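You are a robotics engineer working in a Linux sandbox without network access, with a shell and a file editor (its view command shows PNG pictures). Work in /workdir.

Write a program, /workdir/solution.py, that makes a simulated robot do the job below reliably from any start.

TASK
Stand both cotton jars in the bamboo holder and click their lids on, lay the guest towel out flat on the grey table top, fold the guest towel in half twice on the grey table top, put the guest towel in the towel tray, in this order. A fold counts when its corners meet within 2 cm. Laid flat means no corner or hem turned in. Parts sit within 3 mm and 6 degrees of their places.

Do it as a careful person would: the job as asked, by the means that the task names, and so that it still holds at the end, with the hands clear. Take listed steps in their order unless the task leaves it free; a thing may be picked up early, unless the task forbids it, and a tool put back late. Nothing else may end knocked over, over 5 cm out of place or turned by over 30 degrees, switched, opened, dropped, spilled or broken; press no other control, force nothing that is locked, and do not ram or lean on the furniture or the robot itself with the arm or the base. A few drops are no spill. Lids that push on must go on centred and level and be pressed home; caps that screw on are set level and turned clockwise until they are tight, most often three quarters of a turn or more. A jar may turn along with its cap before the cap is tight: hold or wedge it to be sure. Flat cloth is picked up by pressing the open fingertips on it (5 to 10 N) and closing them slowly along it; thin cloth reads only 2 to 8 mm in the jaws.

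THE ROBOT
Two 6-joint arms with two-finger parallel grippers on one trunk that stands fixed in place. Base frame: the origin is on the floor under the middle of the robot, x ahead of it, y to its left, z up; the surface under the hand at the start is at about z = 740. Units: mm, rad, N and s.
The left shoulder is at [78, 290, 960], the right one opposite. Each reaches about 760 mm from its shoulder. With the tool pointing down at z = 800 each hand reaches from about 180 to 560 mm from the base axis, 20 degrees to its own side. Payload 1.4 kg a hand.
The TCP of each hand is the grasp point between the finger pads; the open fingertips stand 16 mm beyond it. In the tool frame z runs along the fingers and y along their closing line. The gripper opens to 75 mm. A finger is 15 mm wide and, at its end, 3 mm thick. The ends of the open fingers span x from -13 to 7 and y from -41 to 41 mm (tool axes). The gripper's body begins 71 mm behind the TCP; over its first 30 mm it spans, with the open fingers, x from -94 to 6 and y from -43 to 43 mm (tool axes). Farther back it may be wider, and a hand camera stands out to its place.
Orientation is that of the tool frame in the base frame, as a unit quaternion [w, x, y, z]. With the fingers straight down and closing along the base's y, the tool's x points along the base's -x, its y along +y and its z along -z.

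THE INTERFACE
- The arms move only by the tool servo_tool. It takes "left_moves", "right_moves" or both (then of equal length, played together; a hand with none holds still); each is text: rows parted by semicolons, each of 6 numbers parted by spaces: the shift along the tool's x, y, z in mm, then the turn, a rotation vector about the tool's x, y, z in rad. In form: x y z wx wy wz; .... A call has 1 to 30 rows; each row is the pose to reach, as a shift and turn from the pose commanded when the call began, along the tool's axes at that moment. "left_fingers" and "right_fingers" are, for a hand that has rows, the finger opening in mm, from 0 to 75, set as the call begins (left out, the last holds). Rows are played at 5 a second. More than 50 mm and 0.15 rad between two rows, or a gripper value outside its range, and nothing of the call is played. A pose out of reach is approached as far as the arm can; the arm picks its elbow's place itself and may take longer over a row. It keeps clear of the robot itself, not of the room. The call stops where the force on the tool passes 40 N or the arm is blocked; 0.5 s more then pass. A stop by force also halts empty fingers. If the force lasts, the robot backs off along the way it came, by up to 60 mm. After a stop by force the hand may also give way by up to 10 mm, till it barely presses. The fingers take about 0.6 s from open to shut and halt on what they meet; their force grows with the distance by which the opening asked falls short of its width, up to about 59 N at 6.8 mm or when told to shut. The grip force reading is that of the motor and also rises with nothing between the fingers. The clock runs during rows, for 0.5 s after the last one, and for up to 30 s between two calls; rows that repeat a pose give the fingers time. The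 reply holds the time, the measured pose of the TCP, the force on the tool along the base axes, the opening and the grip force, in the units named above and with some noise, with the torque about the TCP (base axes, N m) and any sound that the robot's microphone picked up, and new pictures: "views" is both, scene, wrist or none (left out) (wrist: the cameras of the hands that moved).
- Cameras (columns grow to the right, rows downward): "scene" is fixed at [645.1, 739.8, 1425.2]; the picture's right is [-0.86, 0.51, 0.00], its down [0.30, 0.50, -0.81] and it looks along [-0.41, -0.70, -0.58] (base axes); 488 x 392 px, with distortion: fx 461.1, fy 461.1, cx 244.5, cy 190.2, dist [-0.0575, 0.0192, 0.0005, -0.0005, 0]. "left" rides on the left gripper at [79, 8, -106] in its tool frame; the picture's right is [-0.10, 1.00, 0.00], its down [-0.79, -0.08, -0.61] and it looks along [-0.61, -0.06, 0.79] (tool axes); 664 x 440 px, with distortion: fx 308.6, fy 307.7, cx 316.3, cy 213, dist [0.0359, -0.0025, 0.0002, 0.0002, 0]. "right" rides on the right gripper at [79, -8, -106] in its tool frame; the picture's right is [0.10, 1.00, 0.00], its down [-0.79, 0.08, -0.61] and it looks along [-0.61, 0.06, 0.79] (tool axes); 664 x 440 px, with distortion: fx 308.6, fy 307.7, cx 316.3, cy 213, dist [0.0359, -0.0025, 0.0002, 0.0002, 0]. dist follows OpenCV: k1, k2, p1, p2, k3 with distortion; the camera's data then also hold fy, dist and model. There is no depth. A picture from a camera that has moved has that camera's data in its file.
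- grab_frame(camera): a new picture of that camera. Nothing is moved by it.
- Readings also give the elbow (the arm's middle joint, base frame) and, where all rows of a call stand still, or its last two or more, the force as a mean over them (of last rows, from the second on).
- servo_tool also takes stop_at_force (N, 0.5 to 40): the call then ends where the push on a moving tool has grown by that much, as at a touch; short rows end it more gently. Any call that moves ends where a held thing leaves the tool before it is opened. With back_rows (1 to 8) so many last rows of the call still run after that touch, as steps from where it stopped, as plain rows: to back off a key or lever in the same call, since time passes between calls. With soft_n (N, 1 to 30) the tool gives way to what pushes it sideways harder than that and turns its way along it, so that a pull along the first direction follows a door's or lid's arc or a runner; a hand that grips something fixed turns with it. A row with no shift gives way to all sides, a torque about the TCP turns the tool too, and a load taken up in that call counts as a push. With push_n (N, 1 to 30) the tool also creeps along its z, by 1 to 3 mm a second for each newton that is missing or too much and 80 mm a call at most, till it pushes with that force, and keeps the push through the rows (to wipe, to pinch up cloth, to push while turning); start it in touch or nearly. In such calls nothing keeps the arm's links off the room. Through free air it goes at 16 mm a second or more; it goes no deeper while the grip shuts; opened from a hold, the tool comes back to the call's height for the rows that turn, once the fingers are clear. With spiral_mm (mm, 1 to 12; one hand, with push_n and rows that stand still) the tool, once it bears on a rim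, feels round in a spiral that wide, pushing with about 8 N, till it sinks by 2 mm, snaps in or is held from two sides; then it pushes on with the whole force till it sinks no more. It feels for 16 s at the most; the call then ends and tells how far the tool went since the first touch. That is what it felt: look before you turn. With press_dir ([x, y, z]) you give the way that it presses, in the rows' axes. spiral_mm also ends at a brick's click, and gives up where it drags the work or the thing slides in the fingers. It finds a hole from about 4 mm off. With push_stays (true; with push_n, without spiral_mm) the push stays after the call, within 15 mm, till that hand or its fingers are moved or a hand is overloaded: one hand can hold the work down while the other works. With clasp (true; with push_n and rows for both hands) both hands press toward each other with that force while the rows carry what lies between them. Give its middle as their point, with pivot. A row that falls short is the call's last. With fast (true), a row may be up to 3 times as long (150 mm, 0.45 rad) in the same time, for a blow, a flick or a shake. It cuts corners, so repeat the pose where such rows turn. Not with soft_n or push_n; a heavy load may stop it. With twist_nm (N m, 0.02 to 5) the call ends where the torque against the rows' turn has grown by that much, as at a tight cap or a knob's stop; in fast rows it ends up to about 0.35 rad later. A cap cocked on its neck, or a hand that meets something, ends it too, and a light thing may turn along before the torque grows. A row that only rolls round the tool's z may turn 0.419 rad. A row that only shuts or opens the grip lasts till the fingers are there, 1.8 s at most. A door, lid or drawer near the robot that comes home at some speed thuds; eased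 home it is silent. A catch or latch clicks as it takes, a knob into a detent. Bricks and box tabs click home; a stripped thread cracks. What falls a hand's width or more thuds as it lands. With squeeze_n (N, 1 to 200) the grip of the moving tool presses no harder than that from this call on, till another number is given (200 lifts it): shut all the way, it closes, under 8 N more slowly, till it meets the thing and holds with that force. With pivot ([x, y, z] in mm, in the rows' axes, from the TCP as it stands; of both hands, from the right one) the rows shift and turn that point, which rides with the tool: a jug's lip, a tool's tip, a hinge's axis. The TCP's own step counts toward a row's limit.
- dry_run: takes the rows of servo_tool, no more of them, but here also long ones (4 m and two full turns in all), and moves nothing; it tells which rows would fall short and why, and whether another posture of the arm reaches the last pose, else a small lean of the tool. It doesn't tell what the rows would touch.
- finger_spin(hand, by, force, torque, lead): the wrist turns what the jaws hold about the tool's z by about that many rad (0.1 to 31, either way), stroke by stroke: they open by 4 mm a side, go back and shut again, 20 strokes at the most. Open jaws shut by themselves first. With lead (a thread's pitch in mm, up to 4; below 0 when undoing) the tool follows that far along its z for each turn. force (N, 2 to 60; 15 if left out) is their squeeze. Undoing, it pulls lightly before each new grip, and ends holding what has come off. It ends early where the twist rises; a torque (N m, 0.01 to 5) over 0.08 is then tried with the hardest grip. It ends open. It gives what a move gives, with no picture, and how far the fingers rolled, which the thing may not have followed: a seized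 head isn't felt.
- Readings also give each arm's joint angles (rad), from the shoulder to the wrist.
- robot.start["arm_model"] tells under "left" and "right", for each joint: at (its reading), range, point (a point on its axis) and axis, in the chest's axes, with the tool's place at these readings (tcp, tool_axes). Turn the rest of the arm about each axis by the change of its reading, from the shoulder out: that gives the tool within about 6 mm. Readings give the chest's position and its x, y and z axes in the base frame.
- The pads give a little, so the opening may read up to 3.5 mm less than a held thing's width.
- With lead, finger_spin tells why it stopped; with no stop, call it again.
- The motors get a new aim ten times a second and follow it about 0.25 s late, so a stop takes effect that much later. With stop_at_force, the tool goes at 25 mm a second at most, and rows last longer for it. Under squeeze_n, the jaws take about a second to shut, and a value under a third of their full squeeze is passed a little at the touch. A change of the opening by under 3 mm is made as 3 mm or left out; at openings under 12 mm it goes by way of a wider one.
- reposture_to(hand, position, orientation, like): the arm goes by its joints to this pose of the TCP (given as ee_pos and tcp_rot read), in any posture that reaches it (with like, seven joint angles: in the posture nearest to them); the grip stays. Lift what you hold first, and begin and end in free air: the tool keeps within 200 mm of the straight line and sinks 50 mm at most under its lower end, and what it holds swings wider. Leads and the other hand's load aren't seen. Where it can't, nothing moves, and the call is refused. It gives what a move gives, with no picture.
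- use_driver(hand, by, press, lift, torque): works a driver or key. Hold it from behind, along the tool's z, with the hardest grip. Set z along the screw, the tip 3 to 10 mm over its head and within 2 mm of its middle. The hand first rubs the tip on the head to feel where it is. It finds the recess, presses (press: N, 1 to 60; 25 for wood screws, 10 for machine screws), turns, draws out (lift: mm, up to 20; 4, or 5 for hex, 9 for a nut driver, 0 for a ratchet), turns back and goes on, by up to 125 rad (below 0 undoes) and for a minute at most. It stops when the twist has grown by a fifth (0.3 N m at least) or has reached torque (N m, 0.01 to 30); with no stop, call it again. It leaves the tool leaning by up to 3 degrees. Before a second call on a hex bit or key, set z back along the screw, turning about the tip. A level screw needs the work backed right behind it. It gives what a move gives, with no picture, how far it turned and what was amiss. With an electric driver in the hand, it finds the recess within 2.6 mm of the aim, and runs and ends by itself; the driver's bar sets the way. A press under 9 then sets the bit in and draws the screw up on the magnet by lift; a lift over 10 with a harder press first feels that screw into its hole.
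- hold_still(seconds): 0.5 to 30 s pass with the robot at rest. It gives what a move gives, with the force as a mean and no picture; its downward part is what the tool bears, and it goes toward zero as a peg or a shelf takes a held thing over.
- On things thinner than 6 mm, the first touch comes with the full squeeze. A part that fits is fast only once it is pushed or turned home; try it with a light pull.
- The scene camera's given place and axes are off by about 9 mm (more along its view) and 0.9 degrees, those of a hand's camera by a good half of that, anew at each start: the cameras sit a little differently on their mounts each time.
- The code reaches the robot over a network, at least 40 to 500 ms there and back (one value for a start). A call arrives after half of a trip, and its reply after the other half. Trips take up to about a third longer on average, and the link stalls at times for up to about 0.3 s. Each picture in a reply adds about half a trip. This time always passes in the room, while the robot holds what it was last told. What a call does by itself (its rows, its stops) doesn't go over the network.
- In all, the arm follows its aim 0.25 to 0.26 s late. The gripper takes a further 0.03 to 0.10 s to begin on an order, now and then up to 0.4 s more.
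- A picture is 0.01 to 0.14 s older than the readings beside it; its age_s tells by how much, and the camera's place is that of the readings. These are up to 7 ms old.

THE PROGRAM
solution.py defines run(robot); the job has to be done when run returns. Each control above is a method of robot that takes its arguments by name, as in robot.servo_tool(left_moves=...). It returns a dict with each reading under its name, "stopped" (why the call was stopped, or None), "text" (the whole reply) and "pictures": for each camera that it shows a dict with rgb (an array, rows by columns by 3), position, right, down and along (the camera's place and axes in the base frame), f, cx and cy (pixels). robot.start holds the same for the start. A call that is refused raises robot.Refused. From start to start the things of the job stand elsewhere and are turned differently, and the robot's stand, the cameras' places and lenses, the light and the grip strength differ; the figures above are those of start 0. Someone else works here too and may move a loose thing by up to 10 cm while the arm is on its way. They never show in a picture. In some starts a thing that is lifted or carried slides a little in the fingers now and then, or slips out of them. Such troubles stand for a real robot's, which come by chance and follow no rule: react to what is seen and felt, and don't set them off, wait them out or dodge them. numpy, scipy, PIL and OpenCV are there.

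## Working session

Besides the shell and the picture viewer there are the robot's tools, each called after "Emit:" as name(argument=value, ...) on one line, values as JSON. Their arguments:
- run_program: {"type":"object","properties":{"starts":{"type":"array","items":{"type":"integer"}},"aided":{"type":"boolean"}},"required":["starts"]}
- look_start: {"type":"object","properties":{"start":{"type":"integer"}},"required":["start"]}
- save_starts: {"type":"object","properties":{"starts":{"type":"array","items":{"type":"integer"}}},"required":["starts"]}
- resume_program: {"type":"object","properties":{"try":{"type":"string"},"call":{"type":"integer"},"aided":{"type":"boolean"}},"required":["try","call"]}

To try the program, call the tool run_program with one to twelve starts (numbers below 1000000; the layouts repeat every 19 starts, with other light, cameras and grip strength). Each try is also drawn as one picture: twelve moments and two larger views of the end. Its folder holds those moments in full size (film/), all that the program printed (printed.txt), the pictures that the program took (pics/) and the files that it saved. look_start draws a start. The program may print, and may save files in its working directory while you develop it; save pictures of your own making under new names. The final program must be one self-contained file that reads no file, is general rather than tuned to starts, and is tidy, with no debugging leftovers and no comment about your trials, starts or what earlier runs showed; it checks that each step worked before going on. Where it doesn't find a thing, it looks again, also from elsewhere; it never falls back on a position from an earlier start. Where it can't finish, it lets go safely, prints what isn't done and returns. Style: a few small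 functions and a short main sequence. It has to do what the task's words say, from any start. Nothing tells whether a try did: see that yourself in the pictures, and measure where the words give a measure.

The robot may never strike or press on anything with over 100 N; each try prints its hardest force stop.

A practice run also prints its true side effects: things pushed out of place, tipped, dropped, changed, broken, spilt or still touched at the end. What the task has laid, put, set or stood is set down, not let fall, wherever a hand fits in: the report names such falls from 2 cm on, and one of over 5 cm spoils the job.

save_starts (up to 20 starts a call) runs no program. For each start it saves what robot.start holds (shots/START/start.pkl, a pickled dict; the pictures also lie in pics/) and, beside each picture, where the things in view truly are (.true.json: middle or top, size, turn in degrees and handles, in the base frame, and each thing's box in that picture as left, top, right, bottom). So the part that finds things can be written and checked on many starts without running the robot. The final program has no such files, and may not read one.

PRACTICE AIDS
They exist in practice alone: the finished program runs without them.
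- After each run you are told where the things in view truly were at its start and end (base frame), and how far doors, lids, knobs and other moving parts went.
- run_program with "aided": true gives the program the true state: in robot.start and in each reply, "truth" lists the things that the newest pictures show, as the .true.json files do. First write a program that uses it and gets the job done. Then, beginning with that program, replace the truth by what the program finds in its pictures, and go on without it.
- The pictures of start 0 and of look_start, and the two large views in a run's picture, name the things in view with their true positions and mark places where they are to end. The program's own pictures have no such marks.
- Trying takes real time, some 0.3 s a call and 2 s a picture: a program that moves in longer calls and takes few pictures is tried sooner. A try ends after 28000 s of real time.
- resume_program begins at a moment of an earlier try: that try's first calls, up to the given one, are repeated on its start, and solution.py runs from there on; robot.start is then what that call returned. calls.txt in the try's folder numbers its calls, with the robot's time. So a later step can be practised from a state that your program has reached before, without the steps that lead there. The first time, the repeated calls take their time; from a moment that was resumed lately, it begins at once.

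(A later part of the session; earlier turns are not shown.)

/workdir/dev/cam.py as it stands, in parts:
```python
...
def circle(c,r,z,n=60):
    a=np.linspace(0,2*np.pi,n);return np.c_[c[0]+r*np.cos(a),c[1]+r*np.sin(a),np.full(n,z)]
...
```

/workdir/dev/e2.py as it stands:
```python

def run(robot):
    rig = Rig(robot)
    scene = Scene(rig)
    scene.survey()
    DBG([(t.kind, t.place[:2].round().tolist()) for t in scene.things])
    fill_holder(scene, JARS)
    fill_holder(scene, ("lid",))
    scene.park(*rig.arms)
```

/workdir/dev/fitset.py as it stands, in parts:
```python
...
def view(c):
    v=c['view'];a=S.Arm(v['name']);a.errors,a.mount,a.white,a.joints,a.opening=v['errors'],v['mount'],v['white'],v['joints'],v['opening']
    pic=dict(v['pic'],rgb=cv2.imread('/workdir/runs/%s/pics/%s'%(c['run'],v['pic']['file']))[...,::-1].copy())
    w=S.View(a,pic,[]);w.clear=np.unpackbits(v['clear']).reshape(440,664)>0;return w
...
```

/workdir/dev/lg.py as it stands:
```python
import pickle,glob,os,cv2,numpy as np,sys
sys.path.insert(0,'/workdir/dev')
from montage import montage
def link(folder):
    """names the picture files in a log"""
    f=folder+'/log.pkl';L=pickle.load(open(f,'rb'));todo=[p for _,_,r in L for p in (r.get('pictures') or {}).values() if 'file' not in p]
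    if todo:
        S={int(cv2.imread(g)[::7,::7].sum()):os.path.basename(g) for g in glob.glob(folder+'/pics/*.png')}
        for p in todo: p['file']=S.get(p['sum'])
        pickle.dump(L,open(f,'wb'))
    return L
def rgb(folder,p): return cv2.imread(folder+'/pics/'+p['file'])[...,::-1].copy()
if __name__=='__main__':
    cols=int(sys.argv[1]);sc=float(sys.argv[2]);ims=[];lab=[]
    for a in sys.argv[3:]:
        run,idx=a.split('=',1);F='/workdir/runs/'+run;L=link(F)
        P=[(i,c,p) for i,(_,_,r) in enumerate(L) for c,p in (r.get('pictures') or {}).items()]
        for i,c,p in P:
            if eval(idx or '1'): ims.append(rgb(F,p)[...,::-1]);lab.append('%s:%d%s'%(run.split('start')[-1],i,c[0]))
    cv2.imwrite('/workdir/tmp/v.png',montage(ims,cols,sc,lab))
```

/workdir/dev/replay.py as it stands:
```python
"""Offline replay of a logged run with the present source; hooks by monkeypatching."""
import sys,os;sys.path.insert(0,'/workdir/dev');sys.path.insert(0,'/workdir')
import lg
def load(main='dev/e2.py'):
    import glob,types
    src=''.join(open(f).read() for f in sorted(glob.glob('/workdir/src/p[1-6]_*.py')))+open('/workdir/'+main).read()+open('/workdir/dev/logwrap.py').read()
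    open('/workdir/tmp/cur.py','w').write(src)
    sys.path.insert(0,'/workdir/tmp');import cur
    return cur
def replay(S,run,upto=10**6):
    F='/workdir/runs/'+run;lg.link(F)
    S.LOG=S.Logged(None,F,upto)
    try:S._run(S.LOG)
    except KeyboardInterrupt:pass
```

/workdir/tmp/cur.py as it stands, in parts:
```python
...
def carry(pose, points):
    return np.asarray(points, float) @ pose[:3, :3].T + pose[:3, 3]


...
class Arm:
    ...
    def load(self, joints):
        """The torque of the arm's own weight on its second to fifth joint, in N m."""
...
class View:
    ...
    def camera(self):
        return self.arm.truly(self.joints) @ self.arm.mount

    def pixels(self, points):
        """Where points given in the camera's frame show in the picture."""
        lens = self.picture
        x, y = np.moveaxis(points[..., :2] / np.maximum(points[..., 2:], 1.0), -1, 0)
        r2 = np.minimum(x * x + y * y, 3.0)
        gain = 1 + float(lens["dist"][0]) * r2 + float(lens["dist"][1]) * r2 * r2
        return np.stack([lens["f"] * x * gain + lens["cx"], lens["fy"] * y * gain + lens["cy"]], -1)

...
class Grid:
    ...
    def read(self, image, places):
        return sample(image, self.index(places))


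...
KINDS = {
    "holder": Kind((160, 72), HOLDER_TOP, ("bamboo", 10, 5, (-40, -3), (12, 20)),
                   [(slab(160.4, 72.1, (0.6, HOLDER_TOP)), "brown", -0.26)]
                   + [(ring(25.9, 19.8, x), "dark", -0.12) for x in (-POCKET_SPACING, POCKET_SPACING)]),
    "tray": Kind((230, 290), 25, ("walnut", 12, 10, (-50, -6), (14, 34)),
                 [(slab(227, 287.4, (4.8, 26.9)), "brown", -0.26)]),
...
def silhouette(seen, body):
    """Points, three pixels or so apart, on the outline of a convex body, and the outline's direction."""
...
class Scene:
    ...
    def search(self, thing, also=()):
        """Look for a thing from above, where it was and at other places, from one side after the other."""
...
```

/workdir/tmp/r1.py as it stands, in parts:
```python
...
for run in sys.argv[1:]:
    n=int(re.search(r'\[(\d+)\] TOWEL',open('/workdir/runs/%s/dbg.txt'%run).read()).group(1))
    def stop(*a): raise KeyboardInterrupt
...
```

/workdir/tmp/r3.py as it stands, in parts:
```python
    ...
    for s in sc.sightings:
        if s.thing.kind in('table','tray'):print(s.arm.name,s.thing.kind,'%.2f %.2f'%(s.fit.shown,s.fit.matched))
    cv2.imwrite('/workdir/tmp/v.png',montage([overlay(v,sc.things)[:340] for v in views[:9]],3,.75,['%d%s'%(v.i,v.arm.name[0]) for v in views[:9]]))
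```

Emit:
run_program(starts=[131,133,135,137,138,139,140,142,143,144,145,146])

```text
start 131: the program ran to its end; ended at 247 s after 92 calls; force stops 0; side effects: none; picture: runs/114_start131/film.png
truly, at the start (base frame, mm): bamboo holder middle [502.0, 500.0, 750.0], turned -74.0 degrees; cotton bud jar middle [475.0, 239.0, 775.0], turned 97.0 degrees; cotton pad jar middle [337.0, 282.0, 775.0], turned 61.0 degrees; bamboo lid middle [599.0, 256.0, 754.0], turned -35.0 degrees; bamboo lid middle [280.0, 175.0, 754.0], turned -79.0 degrees; guest towel middle [404.0, 33.0, 758.0], its own corners [[347.0, 11.0, 743.0], [436.0, -78.0, 743.0], [520.0, 171.0, 743.0], [295.0, 40.0, 780.0]], 35% lying open; grey table top top [538.0, 0.0, 740.0], turned -90.0 degrees; tray top [388.0, -375.0, 746.0], turned -90.0 degrees; towel tray middle [388.0, -375.0, 752.0], turned -90.0 degrees
truly, at the end (base frame, mm): bamboo holder middle [502.0, 500.0, 750.0], turned -74.0 degrees; cotton bud jar middle [493.0, 365.0, 765.0], turned 29.0 degrees; cotton pad jar middle [337.0, 282.0, 775.0], turned 61.0 degrees; bamboo lid middle [599.0, 256.0, 754.0], turned -35.0 degrees; bamboo lid middle [280.0, 175.0, 754.0], turned -79.0 degrees; guest towel middle [404.0, 33.0, 758.0], its own corners [[347.0, 11.0, 743.0], [436.0, -78.0, 743.0], [520.0, 171.0, 743.0], [295.0, 40.0, 780.0]], 35% lying open; grey table top top [538.0, 0.0, 740.0], turned -90.0 degrees; tray top [388.0, -375.0, 746.0], turned -90.0 degrees; towel tray middle [388.0, -375.0, 752.0], turned -90.0 degrees; pack of toilet rolls middle [788.0, 520.0, 840.0], turned -95.0 degrees
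variant 4 ('white jar', -1, -1.3)
Failed('the white jar could not be stood up') ['recover']
calls 93 clock 246.6 real 395

start 133: the program ran to its end; ended at 236 s after 76 calls; force stops 0; side effects: none; picture: runs/114_start133/film.png
truly, at the start (base frame, mm): bamboo holder middle [527.0, 192.0, 750.0], turned -112.0 degrees; cotton bud jar middle [230.0, 400.0, 775.0], turned 92.0 degrees; cotton pad jar middle [349.0, 171.0, 775.0], turned 56.0 degrees; bamboo lid middle [243.0, 314.0, 754.0], turned -116.0 degrees; bamboo lid middle [349.0, 297.0, 754.0], turned -87.0 degrees; guest towel middle [405.0, -76.0, 758.0], its own corners [[349.0, -105.0, 743.0], [450.0, -182.0, 743.0], [497.0, 75.0, 743.0], [314.0, -78.0, 775.0]], 33% lying open; grey table top top [538.0, -100.0, 740.0], turned -90.0 degrees; tray top [388.0, -475.0, 746.0], turned -90.0 degrees
truly, at the end (base frame, mm): bamboo holder middle [527.0, 192.0, 750.0], turned -112.0 degrees; cotton bud jar middle [347.0, 403.0, 775.0], turned -127.0 degrees; cotton pad jar middle [349.0, 171.0, 775.0], turned 56.0 degrees; bamboo lid middle [243.0, 314.0, 754.0], turned -116.0 degrees; bamboo lid middle [349.0, 297.0, 754.0], turned -87.0 degrees; guest towel middle [405.0, -76.0, 758.0], its own corners [[349.0, -105.0, 743.0], [450.0, -182.0, 743.0], [497.0, 75.0, 743.0], [314.0, -78.0, 775.0]], 33% lying open; grey table top top [538.0, -100.0, 740.0], turned -90.0 degrees; tray top [388.0, -475.0, 746.0], turned -90.0 degrees; towel tray middle [388.0, -475.0, 752.0], turned -90.0 degrees
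variant 9 ('white jar', 1, 0.4)
stands at [360.3 409.2 740. ]
calls 77 clock 235.7 real 401

start 135: the program ran to its end; ended at 330 s after 116 calls; force stops 0; side effects: none; picture: runs/114_start135/film.png
truly, at the start (base frame, mm): bamboo holder middle [498.0, 174.0, 750.0], turned 20.0 degrees; cotton bud jar middle [340.0, 205.0, 775.0], turned 112.0 degrees; cotton pad jar middle [276.0, 378.0, 775.0], turned 85.0 degrees; bamboo lid middle [457.0, 432.0, 754.0], turned 118.0 degrees; bamboo lid middle [314.0, 112.0, 754.0], turned 47.0 degrees; guest towel middle [356.0, -110.0, 758.0], its own corners [[307.0, -137.0, 743.0], [416.0, -202.0, 743.0], [403.0, 61.0, 743.0], [247.0, -154.0, 773.0]], 33% lying open; grey table top top [538.0, -100.0, 740.0], turned -90.0 degrees; tray top [388.0, -475.0, 746.0], turned -90.0 degrees; towel tray middle [388.0, -475.0, 752.0], turned -90.0 degrees
truly, at the end (base frame, mm): bamboo holder middle [498.0, 174.0, 750.0], turned 20.0 degrees; cotton bud jar middle [395.0, 355.0, 764.0], turned -159.0 degrees; cotton pad jar middle [276.0, 378.0, 775.0], turned 85.0 degrees; bamboo lid middle [457.0, 432.0, 754.0], turned 118.0 degrees; bamboo lid middle [314.0, 112.0, 754.0], turned 47.0 degrees; guest towel middle [356.0, -110.0, 758.0], its own corners [[307.0, -137.0, 743.0], [416.0, -202.0, 743.0], [403.0, 61.0, 743.0], [247.0, -154.0, 773.0]], 33% lying open; grey table top top [538.0, -100.0, 740.0], turned -90.0 degrees; tray top [388.0, -475.0, 746.0], turned -90.0 degrees; towel tray middle [388.0, -475.0, 752.0], turned -90.0 degrees; pack of toilet rolls middle [788.0, 420.0, 840.0], turned -95.0 degrees
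variant 3 ('white jar', 1, 1.3)
Failed('the white jar could not be stood up') ['recover']
calls 117 clock 329.9 real 479

start 137: the program ran to its end; ended at 268 s after 100 calls; force stops 0; side effects: none; picture: runs/114_start137/film.png
truly, at the start (base frame, mm): bamboo holder middle [536.0, 234.0, 750.0], turned 49.0 degrees; cotton bud jar middle [436.0, 80.0, 775.0], turned -23.0 degrees; cotton pad jar middle [416.0, -7.0, 775.0], turned 83.0 degrees; bamboo lid middle [277.0, 77.0, 754.0], turned -22.0 degrees; bamboo lid middle [291.0, 166.0, 754.0], turned 78.0 degrees; guest towel middle [448.0, -186.0, 758.0], its own corners [[393.0, -193.0, 743.0], [462.0, -296.0, 743.0], [579.0, -62.0, 743.0], [335.0, -179.0, 771.0]], 32% lying open; grey table top top [538.0, -200.0, 740.0], turned -90.0 degrees; tray top [388.0, -575.0, 746.0], turned -90.0 degrees
truly, at the end (base frame, mm): bamboo holder middle [536.0, 234.0, 750.0], turned 49.0 degrees; cotton bud jar middle [534.0, 117.0, 765.0], turned 57.0 degrees; cotton pad jar middle [416.0, -7.0, 775.0], turned 83.0 degrees; bamboo lid middle [291.0, 166.0, 754.0], turned 78.0 degrees; guest towel middle [448.0, -186.0, 758.0], its own corners [[393.0, -193.0, 743.0], [462.0, -296.0, 743.0], [579.0, -62.0, 743.0], [335.0, -179.0, 771.0]], 32% lying open; grey table top top [538.0, -200.0, 740.0], turned -90.0 degrees; tray top [388.0, -575.0, 746.0], turned -90.0 degrees; towel tray middle [388.0, -575.0, 752.0], turned -90.0 degrees; pack of toilet rolls middle [788.0, 320.0, 840.0], turned -95.0 degrees
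variant 0 ('white jar', 1, 0)
Failed('the white jar could not be stood up') ['recover']
calls 101 clock 268.4 real 421

start 138: the program ran to its end; ended at 233 s after 78 calls; force stops 0; side effects: none; picture: runs/114_start138/film.png
truly, at the start (base frame, mm): bamboo holder middle [599.0, 333.0, 750.0], turned 74.0 degrees; cotton bud jar middle [275.0, 384.0, 775.0], turned -85.0 degrees; cotton pad jar middle [381.0, 274.0, 775.0], turned 166.0 degrees; bamboo lid middle [194.0, 399.0, 754.0], turned -8.0 degrees; bamboo lid middle [254.0, 213.0, 754.0], turned 53.0 degrees; guest towel middle [418.0, 78.0, 758.0], its own corners [[357.0, 92.0, 743.0], [402.0, -33.0, 743.0], [576.0, 176.0, 743.0], [311.0, 115.0, 768.0]], 34% lying open; grey table top top [488.0, 50.0, 740.0], turned -90.0 degrees; tray top [338.0, -325.0, 746.0], turned -90.0 degrees; towel tray middle [338.0, -325.0, 752.0], turned -90.0 degrees
truly, at the end (base frame, mm): bamboo holder middle [599.0, 333.0, 750.0], turned 74.0 degrees; cotton bud jar middle [275.0, 384.0, 775.0], turned -85.0 degrees; cotton pad jar middle [426.0, 328.0, 775.0], turned 28.0 degrees; bamboo lid middle [194.0, 399.0, 754.0], turned -8.0 degrees; bamboo lid middle [254.0, 213.0, 754.0], turned 53.0 degrees; guest towel middle [418.0, 78.0, 758.0], its own corners [[357.0, 92.0, 743.0], [402.0, -33.0, 743.0], [576.0, 176.0, 743.0], [311.0, 115.0, 768.0]], 34% lying open; grey table top top [488.0, 50.0, 740.0], turned -90.0 degrees; tray top [338.0, -325.0, 746.0], turned -90.0 degrees; towel tray middle [338.0, -325.0, 752.0], turned -90.0 degrees
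variant 11 ('green jar', 1, 0)
stands at [426.1 325.3 740. ]
calls 79 clock 233.2 real 395

start 139: the program ran to its end; ended at 251 s after 79 calls; force stops 0; side effects: none; picture: runs/114_start139/film.png
truly, at the start (base frame, mm): bamboo holder middle [365.0, 491.0, 750.0], turned -101.0 degrees; cotton bud jar middle [275.0, 342.0, 775.0], turned 148.0 degrees; cotton pad jar middle [501.0, 341.0, 775.0], turned 32.0 degrees; bamboo lid middle [197.0, 539.0, 754.0], turned 78.0 degrees; bamboo lid middle [366.0, 319.0, 754.0], turned 154.0 degrees; guest towel middle [395.0, 82.0, 759.0], its own corners [[336.0, 62.0, 743.0], [441.0, -17.0, 743.0], [492.0, 230.0, 743.0], [284.0, 61.0, 779.0]], 31% lying open; grey table top top [488.0, 100.0, 740.0], turned -90.0 degrees; tray top [338.0, -275.0, 746.0], turned -90.0 degrees; towel tray middle [338.0, -275.0, 752.0], turned -90.0 degrees
truly, at the end (base frame, mm): bamboo holder middle [365.0, 491.0, 750.0], turned -101.0 degrees; cotton bud jar middle [496.0, 478.0, 775.0], turned -35.0 degrees; cotton pad jar middle [501.0, 341.0, 775.0], turned 32.0 degrees; bamboo lid middle [197.0, 539.0, 754.0], turned 78.0 degrees; bamboo lid middle [366.0, 319.0, 754.0], turned 154.0 degrees; guest towel middle [395.0, 82.0, 759.0], its own corners [[336.0, 62.0, 743.0], [441.0, -17.0, 743.0], [492.0, 230.0, 743.0], [284.0, 61.0, 779.0]], 31% lying open; grey table top top [488.0, 100.0, 740.0], turned -90.0 degrees; tray top [338.0, -275.0, 746.0], turned -90.0 degrees; towel tray middle [338.0, -275.0, 752.0], turned -90.0 degrees; pack of toilet rolls middle [738.0, 620.0, 840.0], turned -95.0 degrees
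variant 6 ('white jar', 1, -0.7)
stands at [502.8 473.5 740. ]
calls 80 clock 250.5 real 379

start 140: the program ran to its end; ended at 225 s after 92 calls; force stops 0; side effects: none; picture: runs/114_start140/film.png
truly, at the start (base frame, mm): bamboo holder middle [596.0, 190.0, 750.0], turned 65.0 degrees; cotton bud jar middle [530.0, 389.0, 775.0], turned -25.0 degrees; cotton pad jar middle [336.0, 105.0, 775.0], turned 154.0 degrees; bamboo lid middle [249.0, 41.0, 754.0], turned -154.0 degrees; bamboo lid middle [331.0, 231.0, 754.0], turned 178.0 degrees; guest towel middle [413.0, -127.0, 757.0], its own corners [[357.0, -146.0, 743.0], [448.0, -235.0, 743.0], [534.0, 9.0, 743.0], [287.0, -106.0, 770.0]], 36% lying open; grey table top top [538.0, -100.0, 740.0], turned -90.0 degrees; tray top [388.0, -475.0, 746.0], turned -90.0 degrees; towel tray middle [388.0, -475.0, 752.0], turned -90.0 degrees
truly, at the end (base frame, mm): bamboo holder middle [596.0, 190.0, 750.0], turned 65.0 degrees; cotton bud jar middle [494.0, 547.0, 765.0], turned 103.0 degrees; cotton pad jar middle [336.0, 105.0, 775.0], turned 154.0 degrees; bamboo lid middle [249.0, 41.0, 754.0], turned -154.0 degrees; bamboo lid middle [331.0, 231.0, 754.0], turned 178.0 degrees; guest towel middle [413.0, -127.0, 757.0], its own corners [[357.0, -146.0, 743.0], [448.0, -235.0, 743.0], [534.0, 9.0, 743.0], [287.0, -106.0, 770.0]], 36% lying open; grey table top top [538.0, -100.0, 740.0], turned -90.0 degrees; tray top [388.0, -475.0, 746.0], turned -90.0 degrees; towel tray middle [388.0, -475.0, 752.0], turned -90.0 degrees; pack of toilet rolls middle [788.0, 420.0, 840.0], turned -95.0 degrees
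variant 1 ('white jar', -1, 0)
Failed('the white jar could not be stood up') ['recover']
calls 93 clock 224.9 real 371

start 142: the program ran to its end; ended at 231 s after 80 calls; force stops 0; side effects: none; picture: runs/114_start142/film.png
truly, at the start (base frame, mm): bamboo holder middle [525.0, 292.0, 750.0], turned -91.0 degrees; cotton bud jar middle [339.0, 170.0, 775.0], turned 154.0 degrees; cotton pad jar middle [630.0, 260.0, 775.0], turned 59.0 degrees; bamboo lid middle [412.0, 359.0, 754.0], turned -68.0 degrees; bamboo lid middle [436.0, 237.0, 754.0], turned -45.0 degrees; guest towel middle [453.0, -78.0, 759.0], its own corners [[406.0, -113.0, 743.0], [519.0, -169.0, 743.0], [523.0, 89.0, 743.0], [333.0, -101.0, 762.0]], 35% lying open; grey table top top [588.0, -50.0, 740.0], turned -90.0 degrees; tray top [438.0, -425.0, 746.0], turned -90.0 degrees
truly, at the end (base frame, mm): bamboo holder middle [525.0, 292.0, 750.0], turned -91.0 degrees; cotton bud jar middle [339.0, 170.0, 775.0], turned 154.0 degrees; cotton pad jar middle [556.0, 130.0, 775.0], turned -116.0 degrees; bamboo lid middle [412.0, 359.0, 754.0], turned -68.0 degrees; bamboo lid middle [436.0, 237.0, 754.0], turned -45.0 degrees; guest towel middle [453.0, -78.0, 759.0], its own corners [[406.0, -113.0, 743.0], [519.0, -169.0, 743.0], [523.0, 89.0, 743.0], [333.0, -101.0, 762.0]], 35% lying open; grey table top top [588.0, -50.0, 740.0], turned -90.0 degrees; tray top [438.0, -425.0, 746.0], turned -90.0 degrees; towel tray middle [438.0, -425.0, 752.0], turned -90.0 degrees
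variant 8 ('green jar', 1, -0.6)
stands at [553.6 127.7 740. ]
calls 81 clock 230.5 real 370

start 143: the program ran to its end; ended at 191 s after 60 calls; force stops 0; side effects: none; picture: runs/114_start143/film.png
truly, at the start (base frame, mm): bamboo holder middle [490.0, 295.0, 750.0], turned 89.0 degrees; cotton bud jar middle [331.0, 301.0, 775.0], turned -62.0 degrees; cotton pad jar middle [216.0, 346.0, 775.0], turned 2.0 degrees; bamboo lid middle [185.0, 492.0, 754.0], turned 94.0 degrees; bamboo lid middle [388.0, 391.0, 754.0], turned -104.0 degrees; guest towel middle [354.0, -7.0, 758.0], its own corners [[306.0, -39.0, 743.0], [415.0, -108.0, 745.0], [418.0, 162.0, 743.0], [257.0, -40.0, 774.0]], 34% lying open; grey table top top [488.0, 0.0, 740.0], turned -90.0 degrees; tray top [338.0, -375.0, 746.0], turned -90.0 degrees
truly, at the end (base frame, mm): bamboo holder middle [490.0, 295.0, 750.0], turned 89.0 degrees; cotton bud jar middle [331.0, 301.0, 775.0], turned -62.0 degrees; cotton pad jar middle [280.0, 549.0, 775.0], turned -9.0 degrees; bamboo lid middle [185.0, 492.0, 754.0], turned 94.0 degrees; bamboo lid middle [388.0, 391.0, 754.0], turned -104.0 degrees; guest towel middle [354.0, -7.0, 758.0], its own corners [[306.0, -39.0, 743.0], [415.0, -108.0, 745.0], [418.0, 162.0, 743.0], [257.0, -40.0, 774.0]], 34% lying open; grey table top top [488.0, 0.0, 740.0], turned -90.0 degrees; tray top [338.0, -375.0, 746.0], turned -90.0 degrees; towel tray middle [338.0, -375.0, 752.0], turned -90.0 degrees
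variant 2 ('green jar', 1, 1.2)
stands at [285.6 549.2 740. ]
calls 61 clock 190.5 real 341

start 144: the program ran to its end; ended at 218 s after 69 calls; force stops 0; side effects: none; picture: runs/114_start144/film.png
truly, at the start (base frame, mm): bamboo holder middle [607.0, 335.0, 750.0], turned 56.0 degrees; cotton bud jar middle [273.0, 422.0, 775.0], turned -51.0 degrees; cotton pad jar middle [416.0, 393.0, 775.0], turned -167.0 degrees; bamboo lid middle [342.0, 190.0, 754.0], turned -106.0 degrees; bamboo lid middle [313.0, 319.0, 754.0], turned -6.0 degrees; guest towel middle [460.0, -5.0, 759.0], its own corners [[412.0, -36.0, 743.0], [526.0, -90.0, 743.0], [503.0, 169.0, 743.0], [350.0, -48.0, 770.0]], 31% lying open; grey table top top [538.0, 0.0, 740.0], turned -90.0 degrees; tray top [388.0, -375.0, 746.0], turned -90.0 degrees; towel tray middle [388.0, -375.0, 752.0], turned -90.0 degrees
truly, at the end (base frame, mm): bamboo holder middle [607.0, 335.0, 750.0], turned 56.0 degrees; cotton bud jar middle [271.0, 422.0, 775.0], turned -49.0 degrees; cotton pad jar middle [447.0, 545.0, 775.0], turned 0.0 degrees; bamboo lid middle [342.0, 190.0, 754.0], turned -106.0 degrees; bamboo lid middle [313.0, 319.0, 754.0], turned -6.0 degrees; guest towel middle [460.0, -5.0, 759.0], its own corners [[412.0, -36.0, 743.0], [526.0, -90.0, 743.0], [503.0, 169.0, 743.0], [350.0, -48.0, 770.0]], 31% lying open; grey table top top [538.0, 0.0, 740.0], turned -90.0 degrees; tray top [388.0, -375.0, 746.0], turned -90.0 degrees; towel tray middle [388.0, -375.0, 752.0], turned -90.0 degrees; pack of toilet rolls middle [788.0, 520.0, 840.0], turned -95.0 degrees
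variant 5 ('green jar', -1, 0)
stands at [435.3 552.2 740. ]
calls 70 clock 217.3 real 377

start 145: the program ran to its end; ended at 267 s after 81 calls; force stops 0; side effects: none; picture: runs/114_start145/film.png
truly, at the start (base frame, mm): bamboo holder middle [433.0, 368.0, 750.0], turned 116.0 degrees; cotton bud jar middle [630.0, 295.0, 775.0], turned 174.0 degrees; cotton pad jar middle [303.0, 414.0, 775.0], turned -124.0 degrees; bamboo lid middle [572.0, 474.0, 754.0], turned -154.0 degrees; bamboo lid middle [431.0, 574.0, 754.0], turned -116.0 degrees; guest towel middle [392.0, 48.0, 758.0], its own corners [[335.0, 53.0, 743.0], [379.0, -61.0, 743.0], [552.0, 129.0, 743.0], [283.0, 95.0, 768.0]], 33% lying open; grey table top top [538.0, 50.0, 740.0], turned -90.0 degrees; tray top [388.0, -325.0, 746.0], turned -90.0 degrees; towel tray middle [388.0, -325.0, 752.0], turned -90.0 degrees
truly, at the end (base frame, mm): bamboo holder middle [433.0, 368.0, 750.0], turned 116.0 degrees; cotton bud jar middle [570.0, 267.0, 775.0], turned 159.0 degrees; cotton pad jar middle [303.0, 414.0, 775.0], turned -124.0 degrees; bamboo lid middle [572.0, 474.0, 754.0], turned -154.0 degrees; bamboo lid middle [431.0, 574.0, 754.0], turned -116.0 degrees; guest towel middle [392.0, 48.0, 758.0], its own corners [[335.0, 53.0, 743.0], [379.0, -61.0, 743.0], [552.0, 129.0, 743.0], [283.0, 95.0, 768.0]], 33% lying open; grey table top top [538.0, 50.0, 740.0], turned -90.0 degrees; tray top [388.0, -325.0, 746.0], turned -90.0 degrees; towel tray middle [388.0, -325.0, 752.0], turned -90.0 degrees; pack of toilet rolls middle [788.0, 570.0, 840.0], turned -95.0 degrees
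variant 10 ('white jar', -1, 1.5)
stands at [563.2 267.6 740. ]
calls 82 clock 266.6 real 412

start 146: the program ran to its end; ended at 190 s after 56 calls; force stops 0; side effects: none; picture: runs/114_start146/film.png
truly, at the start (base frame, mm): bamboo holder middle [537.0, 235.0, 750.0], turned 77.0 degrees; cotton bud jar middle [445.0, 381.0, 775.0], turned -2.0 degrees; cotton pad jar middle [394.0, 156.0, 775.0], turned -144.0 degrees; bamboo lid middle [290.0, 52.0, 754.0], turned 165.0 degrees; bamboo lid middle [236.0, 148.0, 754.0], turned -130.0 degrees; guest towel middle [436.0, -98.0, 758.0], its own corners [[379.0, -95.0, 743.0], [422.0, -212.0, 743.0], [588.0, 24.0, 743.0], [330.0, -61.0, 778.0]], 36% lying open; grey table top top [538.0, -100.0, 740.0], turned -90.0 degrees; tray top [388.0, -475.0, 746.0], turned -90.0 degrees
truly, at the end (base frame, mm): bamboo holder middle [537.0, 235.0, 750.0], turned 77.0 degrees; cotton bud jar middle [445.0, 381.0, 775.0], turned -2.0 degrees; cotton pad jar middle [374.0, 251.0, 775.0], turned 2.0 degrees; bamboo lid middle [290.0, 52.0, 754.0], turned 165.0 degrees; bamboo lid middle [236.0, 148.0, 754.0], turned -130.0 degrees; guest towel middle [436.0, -98.0, 758.0], its own corners [[379.0, -95.0, 743.0], [422.0, -212.0, 743.0], [588.0, 24.0, 743.0], [330.0, -61.0, 778.0]], 36% lying open; grey table top top [538.0, -100.0, 740.0], turned -90.0 degrees; tray top [388.0, -475.0, 746.0], turned -90.0 degrees; towel tray middle [388.0, -475.0, 752.0], turned -90.0 degrees
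variant 7 ('green jar', -1, 0.7)
stands at [379.7 251.1 740. ]
calls 57 clock 190.1 real 344
```

```bash
cd /workdir; for d in runs/114_*; do echo "== $d"; sed -n '/tipped/,$p' $d/dbg.txt | cut -c1-150 | head -24; done; cat > tmp/t124.py <<'E'
import glob,pickle,numpy as np,cv2,sys
ims=[]
for f in sorted(glob.glob('/workdir/runs/%s_*/end_*.pkl'%sys.argv[1])):
    D=pickle.load(open(f,'rb')); im=D['rgb'][...,::-1].copy(); cv2.putText(im,f.split('start')[1].replace('/end','')[:-4],(1,10),0,0.4,(0,0,255)); ims.append(im)
ims+=[0*ims[0]]*(-len(ims)%10)
cv2.imwrite('/workdir/tmp/v.png',np.vstack([np.hstack(ims[k:k+10]) for k in range(0,len(ims),10)]))
E
python3 tmp/t124.py 114
```

```text
== runs/114_start131
[32] tipped
[40] hollow 0.139 cos 0.50
[40] FALLEN [485.7 368.2 740. ] 118.9 left -42.0 1.0 1.0
[42] take fallen white jar None [485.7 368.2 740. ]
[50] hollow 0.128 cos 0.51
[50] FALLEN [485.7 368.1 740. ] 119.0 left -42.0 1.0 1.0
[52] take fallen white jar None [485.7 368.1 740. ]
[60] hollow 0.137 cos 0.50
[60] FALLEN [485.6 368.1 740. ] 118.9 left -42.0 1.0 1.0
[62] take fallen white jar None [485.6 368.1 740. ]
[70] hollow 0.139 cos 0.50
[70] FALLEN [485.5 367.9 740. ] 119.3 left -42.0 1.0 1.0
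[72] take fallen white jar None [485.5 367.9 740. ]
[80] hollow 0.137 cos 0.50
[80] FALLEN [485.5 368.2 740. ] 119.1 left -42.0 1.0 1.0
[82] take fallen white jar None [485.5 368.2 740. ]
[90] hollow 0.136 cos 0.50
[90] FALLEN [485.7 367.7 740. ] 119.2 left -42.0 1.0 1.0
[92] take fallen white jar None [485.7 367.7 740. ]
== runs/114_start133
[33] tipped
[41] hollow 0.120 cos 0.50
[41] FALLEN [350.8 414.7 740. ] -139.6 left -100.0 0.3 inf
[43] take fallen white jar 0.3 [351.1 414.7 740. ]
[45] take fallen white jar 1.3 [351.8 413.6 740. ]
[46] at grip [ 0.2  1.9 -1.3]
[60] hollow 0.015 cos 0.50
[60] FALLEN [352.6 411.9 740. ] 89.8 left 58.0 0.6 0.6
[62] take fallen white jar 2.7 [350.  412.7 740. ]
[64] take fallen white jar 0.4 [350.3 412.5 740. ]
[65] at grip [-0.4  0.3 -1. ]
[70] held white jar [ 0.2  0.1 -1.2] [-0.3 -2.4  8.4] 0.52
[72] down False [11.7 -2.6 -1. ] [-4.8 -0.6 13.5]
== runs/114_start135
[32] tipped
[40] hollow 0.022 cos 0.50
[40] FALLEN [403.5 354.6 740. ] 81.8 left -130.0 0.3 inf
[42] take fallen white jar 1.4 [402.3 354.  740. ]
[44] take fallen white jar 0.9 [402.7 354.8 740. ]
[45] at grip [-0.2  0.4 -0.2]
[59] hollow 0.138 cos 0.49
[59] FALLEN [404.5 355.3 740. ] 111.2 left 52.0 0.3 0.3
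[61] take fallen white jar 1.7 [402.8 355.1 740. ]
[63] take fallen white jar None [402.8 355.1 740. ]
[72] hollow 0.136 cos 0.50
[72] FALLEN [404.5 354.3 740. ] 111.0 left 52.0 0.3 0.3
[74] take fallen white jar 2.3 [402.4 355.2 740. ]
[76] take fallen white jar None [402.4 355.2 740. ]
[85] hollow 0.131 cos 0.50
[85] FALLEN [404.4 354.  740. ] 111.0 left 52.0 0.3 0.3
[87] take fallen white jar 2.1 [402.5 355.  740. ]
[89] take fallen white jar None [402.5 355.  740. ]
[98] hollow 0.129 cos 0.50
[98] FALLEN [403.6 354.5 740. ] 111.2 left 52.0 0.3 0.3
[100] take fallen white jar 1.7 [402.1 355.3 740. ]
[102] take fallen white jar None [402.1 355.3 740. ]
[111] hollow 0.133 cos 0.50
[111] FALLEN [403.4 354.  740. ] 111.1 left 52.0 0.3 0.3
== runs/114_start137
[32] tipped
[41] hollow 0.120 cos 0.53
[41] FALLEN [539.  115.5 740. ] 147.1 left -42.0 1.2 1.2
[44] take fallen white jar None [539.  115.5 740. ]
[53] hollow 0.119 cos 0.52
[53] FALLEN [538.8 115.7 740. ] 147.0 left -42.0 1.2 1.2
[56] take fallen white jar None [538.8 115.7 740. ]
[64] hollow 0.114 cos 0.50
[64] FALLEN [540.5 118.9 740. ] 146.8 left -42.0 1.2 1.2
[66] take fallen white jar None [540.5 118.9 740. ]
[74] hollow 0.109 cos 0.51
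[74] FALLEN [540.8 118.6 740. ] 147.0 left -42.0 1.2 1.2
[76] take fallen white jar None [540.8 118.6 740. ]
[85] hollow 0.117 cos 0.52
[85] FALLEN [539.5 115.5 740. ] 146.9 left -42.0 1.2 1.2
[88] take fallen white jar None [539.5 115.5 740. ]
[97] hollow 0.120 cos 0.51
[97] FALLEN [539.  116.4 740. ] 146.9 left -42.0 1.2 1.2
[100] take fallen white jar None [539.  116.4 740. ]
== runs/114_start138
[36] tipped
[44] hollow 0.245 cos 0.50
[44] FALLEN [354.7 384.1 740. ] -163.0 left -100.0 0.3 inf
[46] take fallen green jar 1.2 [353.6 383.9 740. ]
[48] take fallen green jar 0.6 [354.  383.4 740. ]
[49] at grip [ 1.3  1.2 -0.7]
[63] hollow 0.011 cos 0.51
[63] FALLEN [355.9 324.6 740. ] 66.0 left 58.0 0.7 0.7
[65] take fallen green jar 3.2 [353.4 322.6 740. ]
[67] take fallen green jar 1.5 [354.4 323.7 740. ]
[68] at grip [ 1.5 -0.  -1.2]
[72] held green jar [-2.8  0.2  2.6] [ 0.3 -2.3  0.7] 0.80
[74] down False [12.2  2.8  0.6] [-2.4 -0.3 11.1]
== runs/114_start139
[36] tipped
[44] hollow 0.116 cos 0.49
[44] FALLEN [496.4 473.8 740. ] 157.7 left -80.0 0.6 inf
[46] take fallen white jar 1.0 [496.1 472.9 740. ]
[48] take fallen white jar 0.9 [496.4 472.1 740. ]
[49] at grip [-0.5  0.1 -1.4]
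[63] hollow 0.122 cos 0.51
[63] FALLEN [493.6 471.9 740. ] 135.1 left 58.0 0.6 0.6
[66] take fallen white jar 2.0 [491.8 472.6 740. ]
[68] take fallen white jar 3.0 [492.9 469.9 740. ]
[69] at grip [ 0.4  0.1 -0.5]
[73] held white jar [-0.2  0.2 -0.6] [ 0.2 -1.2  3.3] 0.45
[75] down False [ 8.7  4.1 -1.1] [-2.7 -0.4  7.4]
== runs/114_start140
[32] tipped
[40] hollow 0.124 cos 0.50
[40] FALLEN [499.  543.3 740. ] -167.1 left -42.0 1.0 1.0
[42] take fallen white jar None [499.  543.3 740. ]
[50] hollow 0.128 cos 0.51
[50] FALLEN [500.5 540.9 740. ] -167.5 left -42.0 1.0 1.0
[52] take fallen white jar None [500.5 540.9 740. ]
[60] hollow 0.126 cos 0.50
[60] FALLEN [500.5 541.4 740. ] -167.5 left -42.0 1.0 1.0
[62] take fallen white jar None [500.5 541.4 740. ]
[70] hollow 0.132 cos 0.51
[70] FALLEN [500.9 541.  740. ] -167.6 left -42.0 1.0 1.0
[72] take fallen white jar None [500.9 541.  740. ]
[80] hollow 0.121 cos 0.51
[80] FALLEN [501.1 541.3 740. ] -167.6 left -42.0 1.0 1.0
[82] take fallen white jar None [501.1 541.3 740. ]
[90] hollow 0.129 cos 0.51
[90] FALLEN [500.8 541.5 740. ] -167.5 left -42.0 1.0 1.0
[92] take fallen white jar None [500.8 541.5 740. ]
== runs/114_start142
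[36] tipped
[45] hollow 0.208 cos 0.50
[45] FALLEN [536.8 132.4 740. ] 169.2 left -80.0 0.6 inf
[48] take fallen green jar 1.6 [536.4 130.9 740. ]
[50] take fallen green jar 1.2 [535.6 129.9 740. ]
[51] at grip [ 0.2 -0.4 -0.6]
[65] hollow 0.240 cos 0.50
[65] FALLEN [544.  130.2 740. ] 89.7 left 58.0 0.3 0.3
[67] take fallen green jar 2.1 [543.7 132.2 740. ]
[69] take fallen green jar 2.0 [543.1 130.3 740. ]
[70] at grip [ 1.4  0.5 -1.7]
[74] held green jar [-2.9 -0.5  3. ] [-1.5 -1.9  7.4] 0.82
[76] down False [ 7.7 -2.2 -0.5] [-4.6  2.3  7.7]
== runs/114_start143
[36] tipped
[44] hollow 0.015 cos 0.50
[44] FALLEN [277.6 490.  740. ] 105.0 left 58.0 0.6 0.6
[46] take fallen green jar 3.9 [274.5 487.6 740. ]
[48] take fallen green jar 1.0 [275.4 488.1 740. ]
[49] at grip [-0.3  0.6 -1. ]
[54] held green jar [-1.6 -0.3  3.2] [-0.5 -0.6 -2.4] 0.76
[56] down False [ 9.5  1.8 -1.7] [-3.2 -2.9 10.5]
== runs/114_start144
[36] tipped
[44] hollow 0.200 cos 0.51
[44] FALLEN [382.3 504.4 740. ] -147.1 left -100.0 0.3 inf
[46] take fallen green jar 69.9 [434.4 551.  740. ]
[54] hollow 0.214 cos 0.51
[54] FALLEN [434.6 548.5 740. ] -114.9 left -42.0 1.0 1.0
[56] take fallen green jar 1.3 [435.1 549.7 740. ]
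[58] take fallen green jar 2.1 [433.1 550.3 740. ]
[59] at grip [-0.1  1.1 -1.1]
[63] held green jar [ 0.2 -0.4 -1.3] [ 0.4 -0.2 -0.7] 1.10
[65] down False [ 0.   2.4 -2.9] [-6.4 -3.7  8. ]
== runs/114_start145
[36] tipped
[45] hollow 0.016 cos 0.51
[45] FALLEN [490.5 265.  740. ] 83.4 left 80.0 1.6 inf
[48] take fallen white jar 1.4 [491.5 264.  740. ]
[50] take fallen white jar 0.4 [491.9 264.  740. ]
[51] at grip [-0.3  0.7 -0.5]
[65] hollow 0.159 cos 0.50
[65] FALLEN [550.7 266.8 740. ] 112.6 left 58.0 0.7 0.7
[68] take fallen white jar 2.6 [550.3 269.4 740. ]
[70] take fallen white jar 3.5 [550.3 265.9 740. ]
[71] at grip [ 1.7  0.3 -1.5]
[75] held white jar [-1.6  0.1 -0.6] [-0.2 -1.6  8.9] 0.51
[77] down False [12.2 -0.9  1.3] [-4.2  0.8  8.8]
== runs/114_start146
[32] tipped
[40] hollow 0.205 cos 0.51
[40] FALLEN [372.7 257.1 740. ] -143.7 left 58.0 1.4 1.4
[43] take fallen green jar 2.0 [370.9 256.  740. ]
[45] take fallen green jar 1.0 [370.4 256.9 740. ]
[46] at grip [-0.1 -0.7 -1.8]
[50] held green jar [-0.9  0.   2.5] [-0.1 -0.4  2.4] 0.78
[52] down True [  9.8 -10.4   4.4] [ 2.5  0.5 -1.3]
```

View /workdir/tmp/v.png

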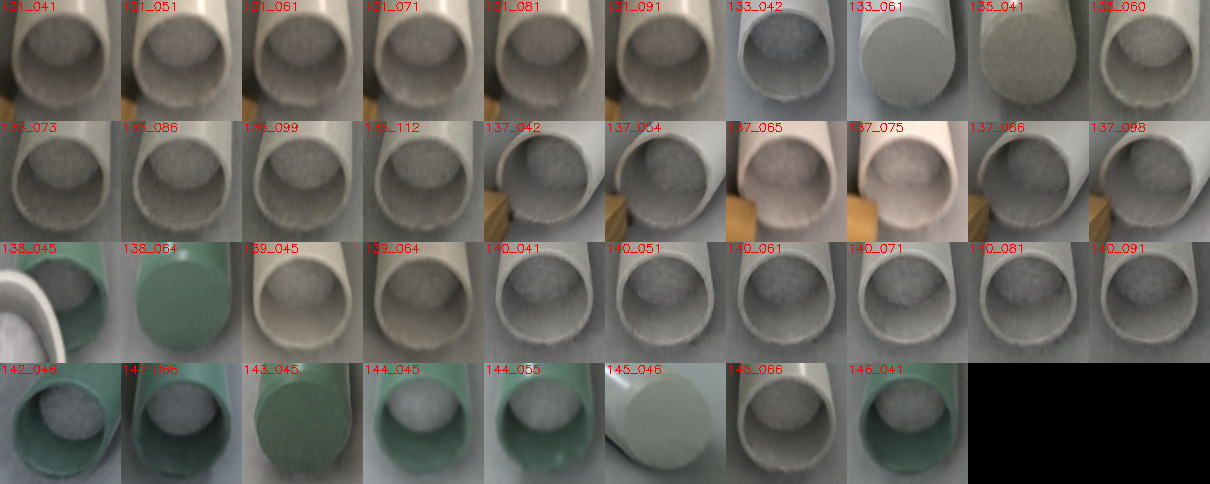

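```bash
cd /workdir; cat > tmp/t125.py <<'E'
import sys,os;sys.path.insert(0,'/workdir/dev')
import replay,numpy as np,cv2,pickle,re
run,upto=sys.argv[1],int(sys.argv[2])
S=replay.load('dev/e53.py'); os.chdir('/workdir/tmp')
txt=open('/workdir/runs/%s/dbg.txt'%run).read(); var=eval(re.search(r'variant (.*)',txt).group(1))
S.variant=lambda t:var; S.DBG=lambda *a:None; S.END=lambda *a:''
of=S.fit; ims=[]
def fit(view,kind,pose,reach,spread=S.ON_TABLE):
    f=of(view,kind,pose,reach,spread)
    if kind in S.FALLEN and f:
        im=view.picture['rgb'][...,::-1].copy(); im[~view.clear]//=2
        for u in view.pixels(S.carry(f.seen,S.silhouette(f.seen,S.KINDS[kind].outlines[0][0])[0])): cv2.circle(im,u.astype(int).tolist(),1,(0,0,255),-1)
        p=view.camera@f.seen
        print(run,len(S.LOG.log)-1,'%.2f %.2f'%(f.shown,f.matched),p[:3,3]); cv2.putText(im,'%s %d %.2f'%(run,len(S.LOG.log)-1,f.matched),(5,20),0,0.7,(0,255,255)); cv2.imwrite('/workdir/tmp/f_%s_%d.png'%(run,len(S.LOG.log)-1),im)
    return f
S.fit=fit
try: replay.replay(S,run,upto)
except Exception as e: print(repr(e))
E
rm -f tmp/f_*; for a in "114_start131 43" "114_start135 64" "114_start137 45" "114_start140 43"; do python3 tmp/t125.py $a > tmp/o_${a% *}.txt 2>&1 & sleep 1.5; done; wait; cat tmp/o_114*; python3 -c "
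import cv2,numpy as np
F=['f_114_start131_42','f_114_start135_63','f_114_start137_44','f_114_start140_42'];I=[cv2.imread('tmp/%s.png'%f) for f in F]
cv2.imwrite('tmp/v.png',np.vstack([np.hstack(I[:2]),np.hstack(I[2:])]))"
```

```text
114_start131 38 1.00 0.93 [485.5 365.7 741.1]
114_start131 40 1.00 0.72 [485.8 368.8 740.3]
114_start131 40 1.00 0.76 [485.7 368.2 740.6]
114_start131 42 1.00 0.46 [487.2 364.5 737.3]
114_start131 42 0.95 0.07 [373.4 381.3 739.9]
114_start135 38 1.00 0.80 [403.6 356.  740. ]
114_start135 40 1.00 0.89 [403.5 354.3 740.5]
114_start135 40 1.00 0.90 [403.5 354.6 740.8]
114_start135 42 1.00 0.92 [401.4 353.6 741.2]
114_start135 42 1.00 0.92 [402.3 354.  741.8]
114_start135 44 1.00 0.84 [402.3 355.  741.8]
114_start135 44 1.00 0.84 [402.7 354.8 741.7]
114_start135 57 1.00 0.91 [403.9 354.7 740.3]
114_start135 59 1.00 0.81 [405.1 355.2 739.9]
114_start135 59 1.00 0.81 [404.5 355.3 739.9]
114_start135 61 1.00 0.65 [402.7 355.3 740.5]
114_start135 61 1.00 0.67 [402.8 355.1 740.2]
114_start135 63 1.00 0.58 [403.5 353.4 739.3]
114_start135 63 1.00 0.41 [407.1 343.2 742.5]
114_start135 63 0.90 0.12 [357.7 361.  739.3]
114_start137 38 1.00 0.83 [540.4 119.1 738.8]
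114_start137 41 1.00 0.71 [539.6 113.5 740.6]
114_start137 41 1.00 0.72 [539.  115.5 741.1]
114_start137 44 1.00 0.32 [557.6 106.9 731.4]
114_start140 38 1.00 0.84 [501.3 541.3 738. ]
114_start140 40 1.00 0.90 [499.1 543.6 740. ]
114_start140 40 1.00 0.89 [499.  543.3 740.1]
114_start140 42 1.00 0.55 [506.9 544.9 740.1]
```

View /workdir/tmp/v.png

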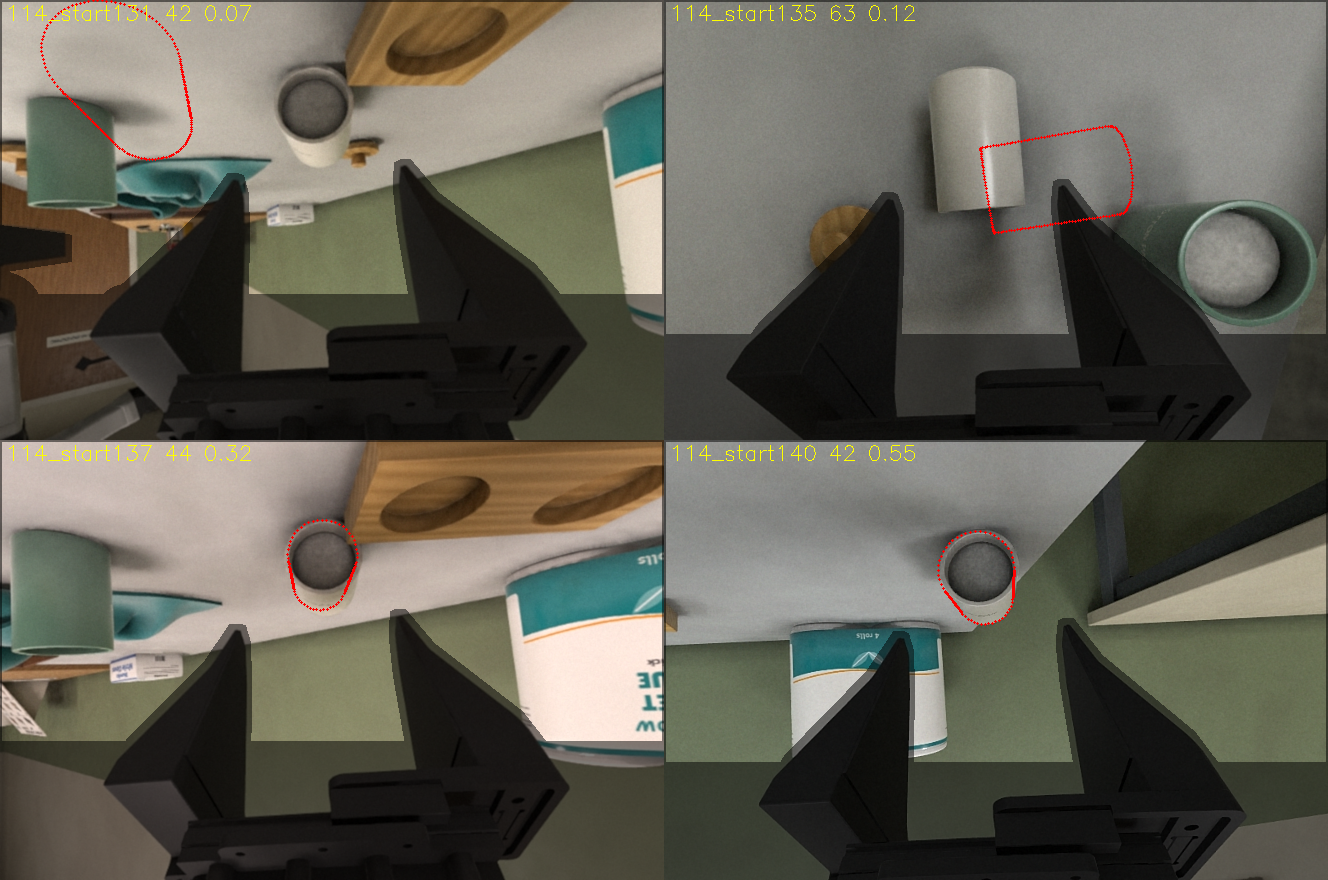

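```bash
cd /workdir; cat > tmp/t126.py <<'E'
import glob,pickle,numpy as np,cv2,sys
from scipy.ndimage import map_coordinates
a=np.linspace(0,2*np.pi,48,endpoint=False); out=[]
for f in sorted(glob.glob('/workdir/runs/%s_*/end_*.pkl'%sys.argv[1])):
    D=pickle.load(open(f,'rb')); r=[]
    for occ in (0,1):
        L=D['light'].copy()
        if occ: L[75:]=0.4+0.05*np.random.rand(46,121)
        l=np.log(np.array([map_coordinates(L,[60+2*R*np.cos(a),60+2*R*np.sin(a)],order=1) for R in (1,7,13,19)])+0.05)
        r.append(np.median(abs(np.diff(l,axis=0))))
    out.append('%s %.3f %.3f'%(f.split('start')[1].replace('/end','')[:-4],*r))
print(' | '.join(out))
E
python3 tmp/t126.py 114
```

```text
131_041 0.104 0.061 | 131_051 0.104 0.070 | 131_061 0.091 0.059 | 131_071 0.096 0.081 | 131_081 0.096 0.068 | 131_091 0.096 0.059 | 133_042 0.070 0.056 | 133_061 0.021 0.022 | 135_041 0.027 0.026 | 135_060 0.095 0.084 | 135_073 0.096 0.075 | 135_086 0.104 0.072 | 135_099 0.096 0.056 | 135_112 0.097 0.073 | 137_042 0.060 0.048 | 137_054 0.064 0.062 | 137_065 0.062 0.062 | 137_075 0.082 0.083 | 137_086 0.060 0.048 | 137_098 0.061 0.050 | 138_045 0.142 0.118 | 138_064 0.013 0.014 | 139_045 0.064 0.055 | 139_064 0.071 0.059 | 140_041 0.092 0.080 | 140_051 0.075 0.065 | 140_061 0.081 0.068 | 140_071 0.080 0.066 | 140_081 0.083 0.074 | 140_091 0.087 0.075 | 142_046 0.099 0.084 | 142_066 0.121 0.091 | 143_045 0.017 0.021 | 144_045 0.109 0.105 | 144_055 0.117 0.108 | 145_046 0.024 0.025 | 145_066 0.125 0.082 | 146_041 0.119 0.111
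```

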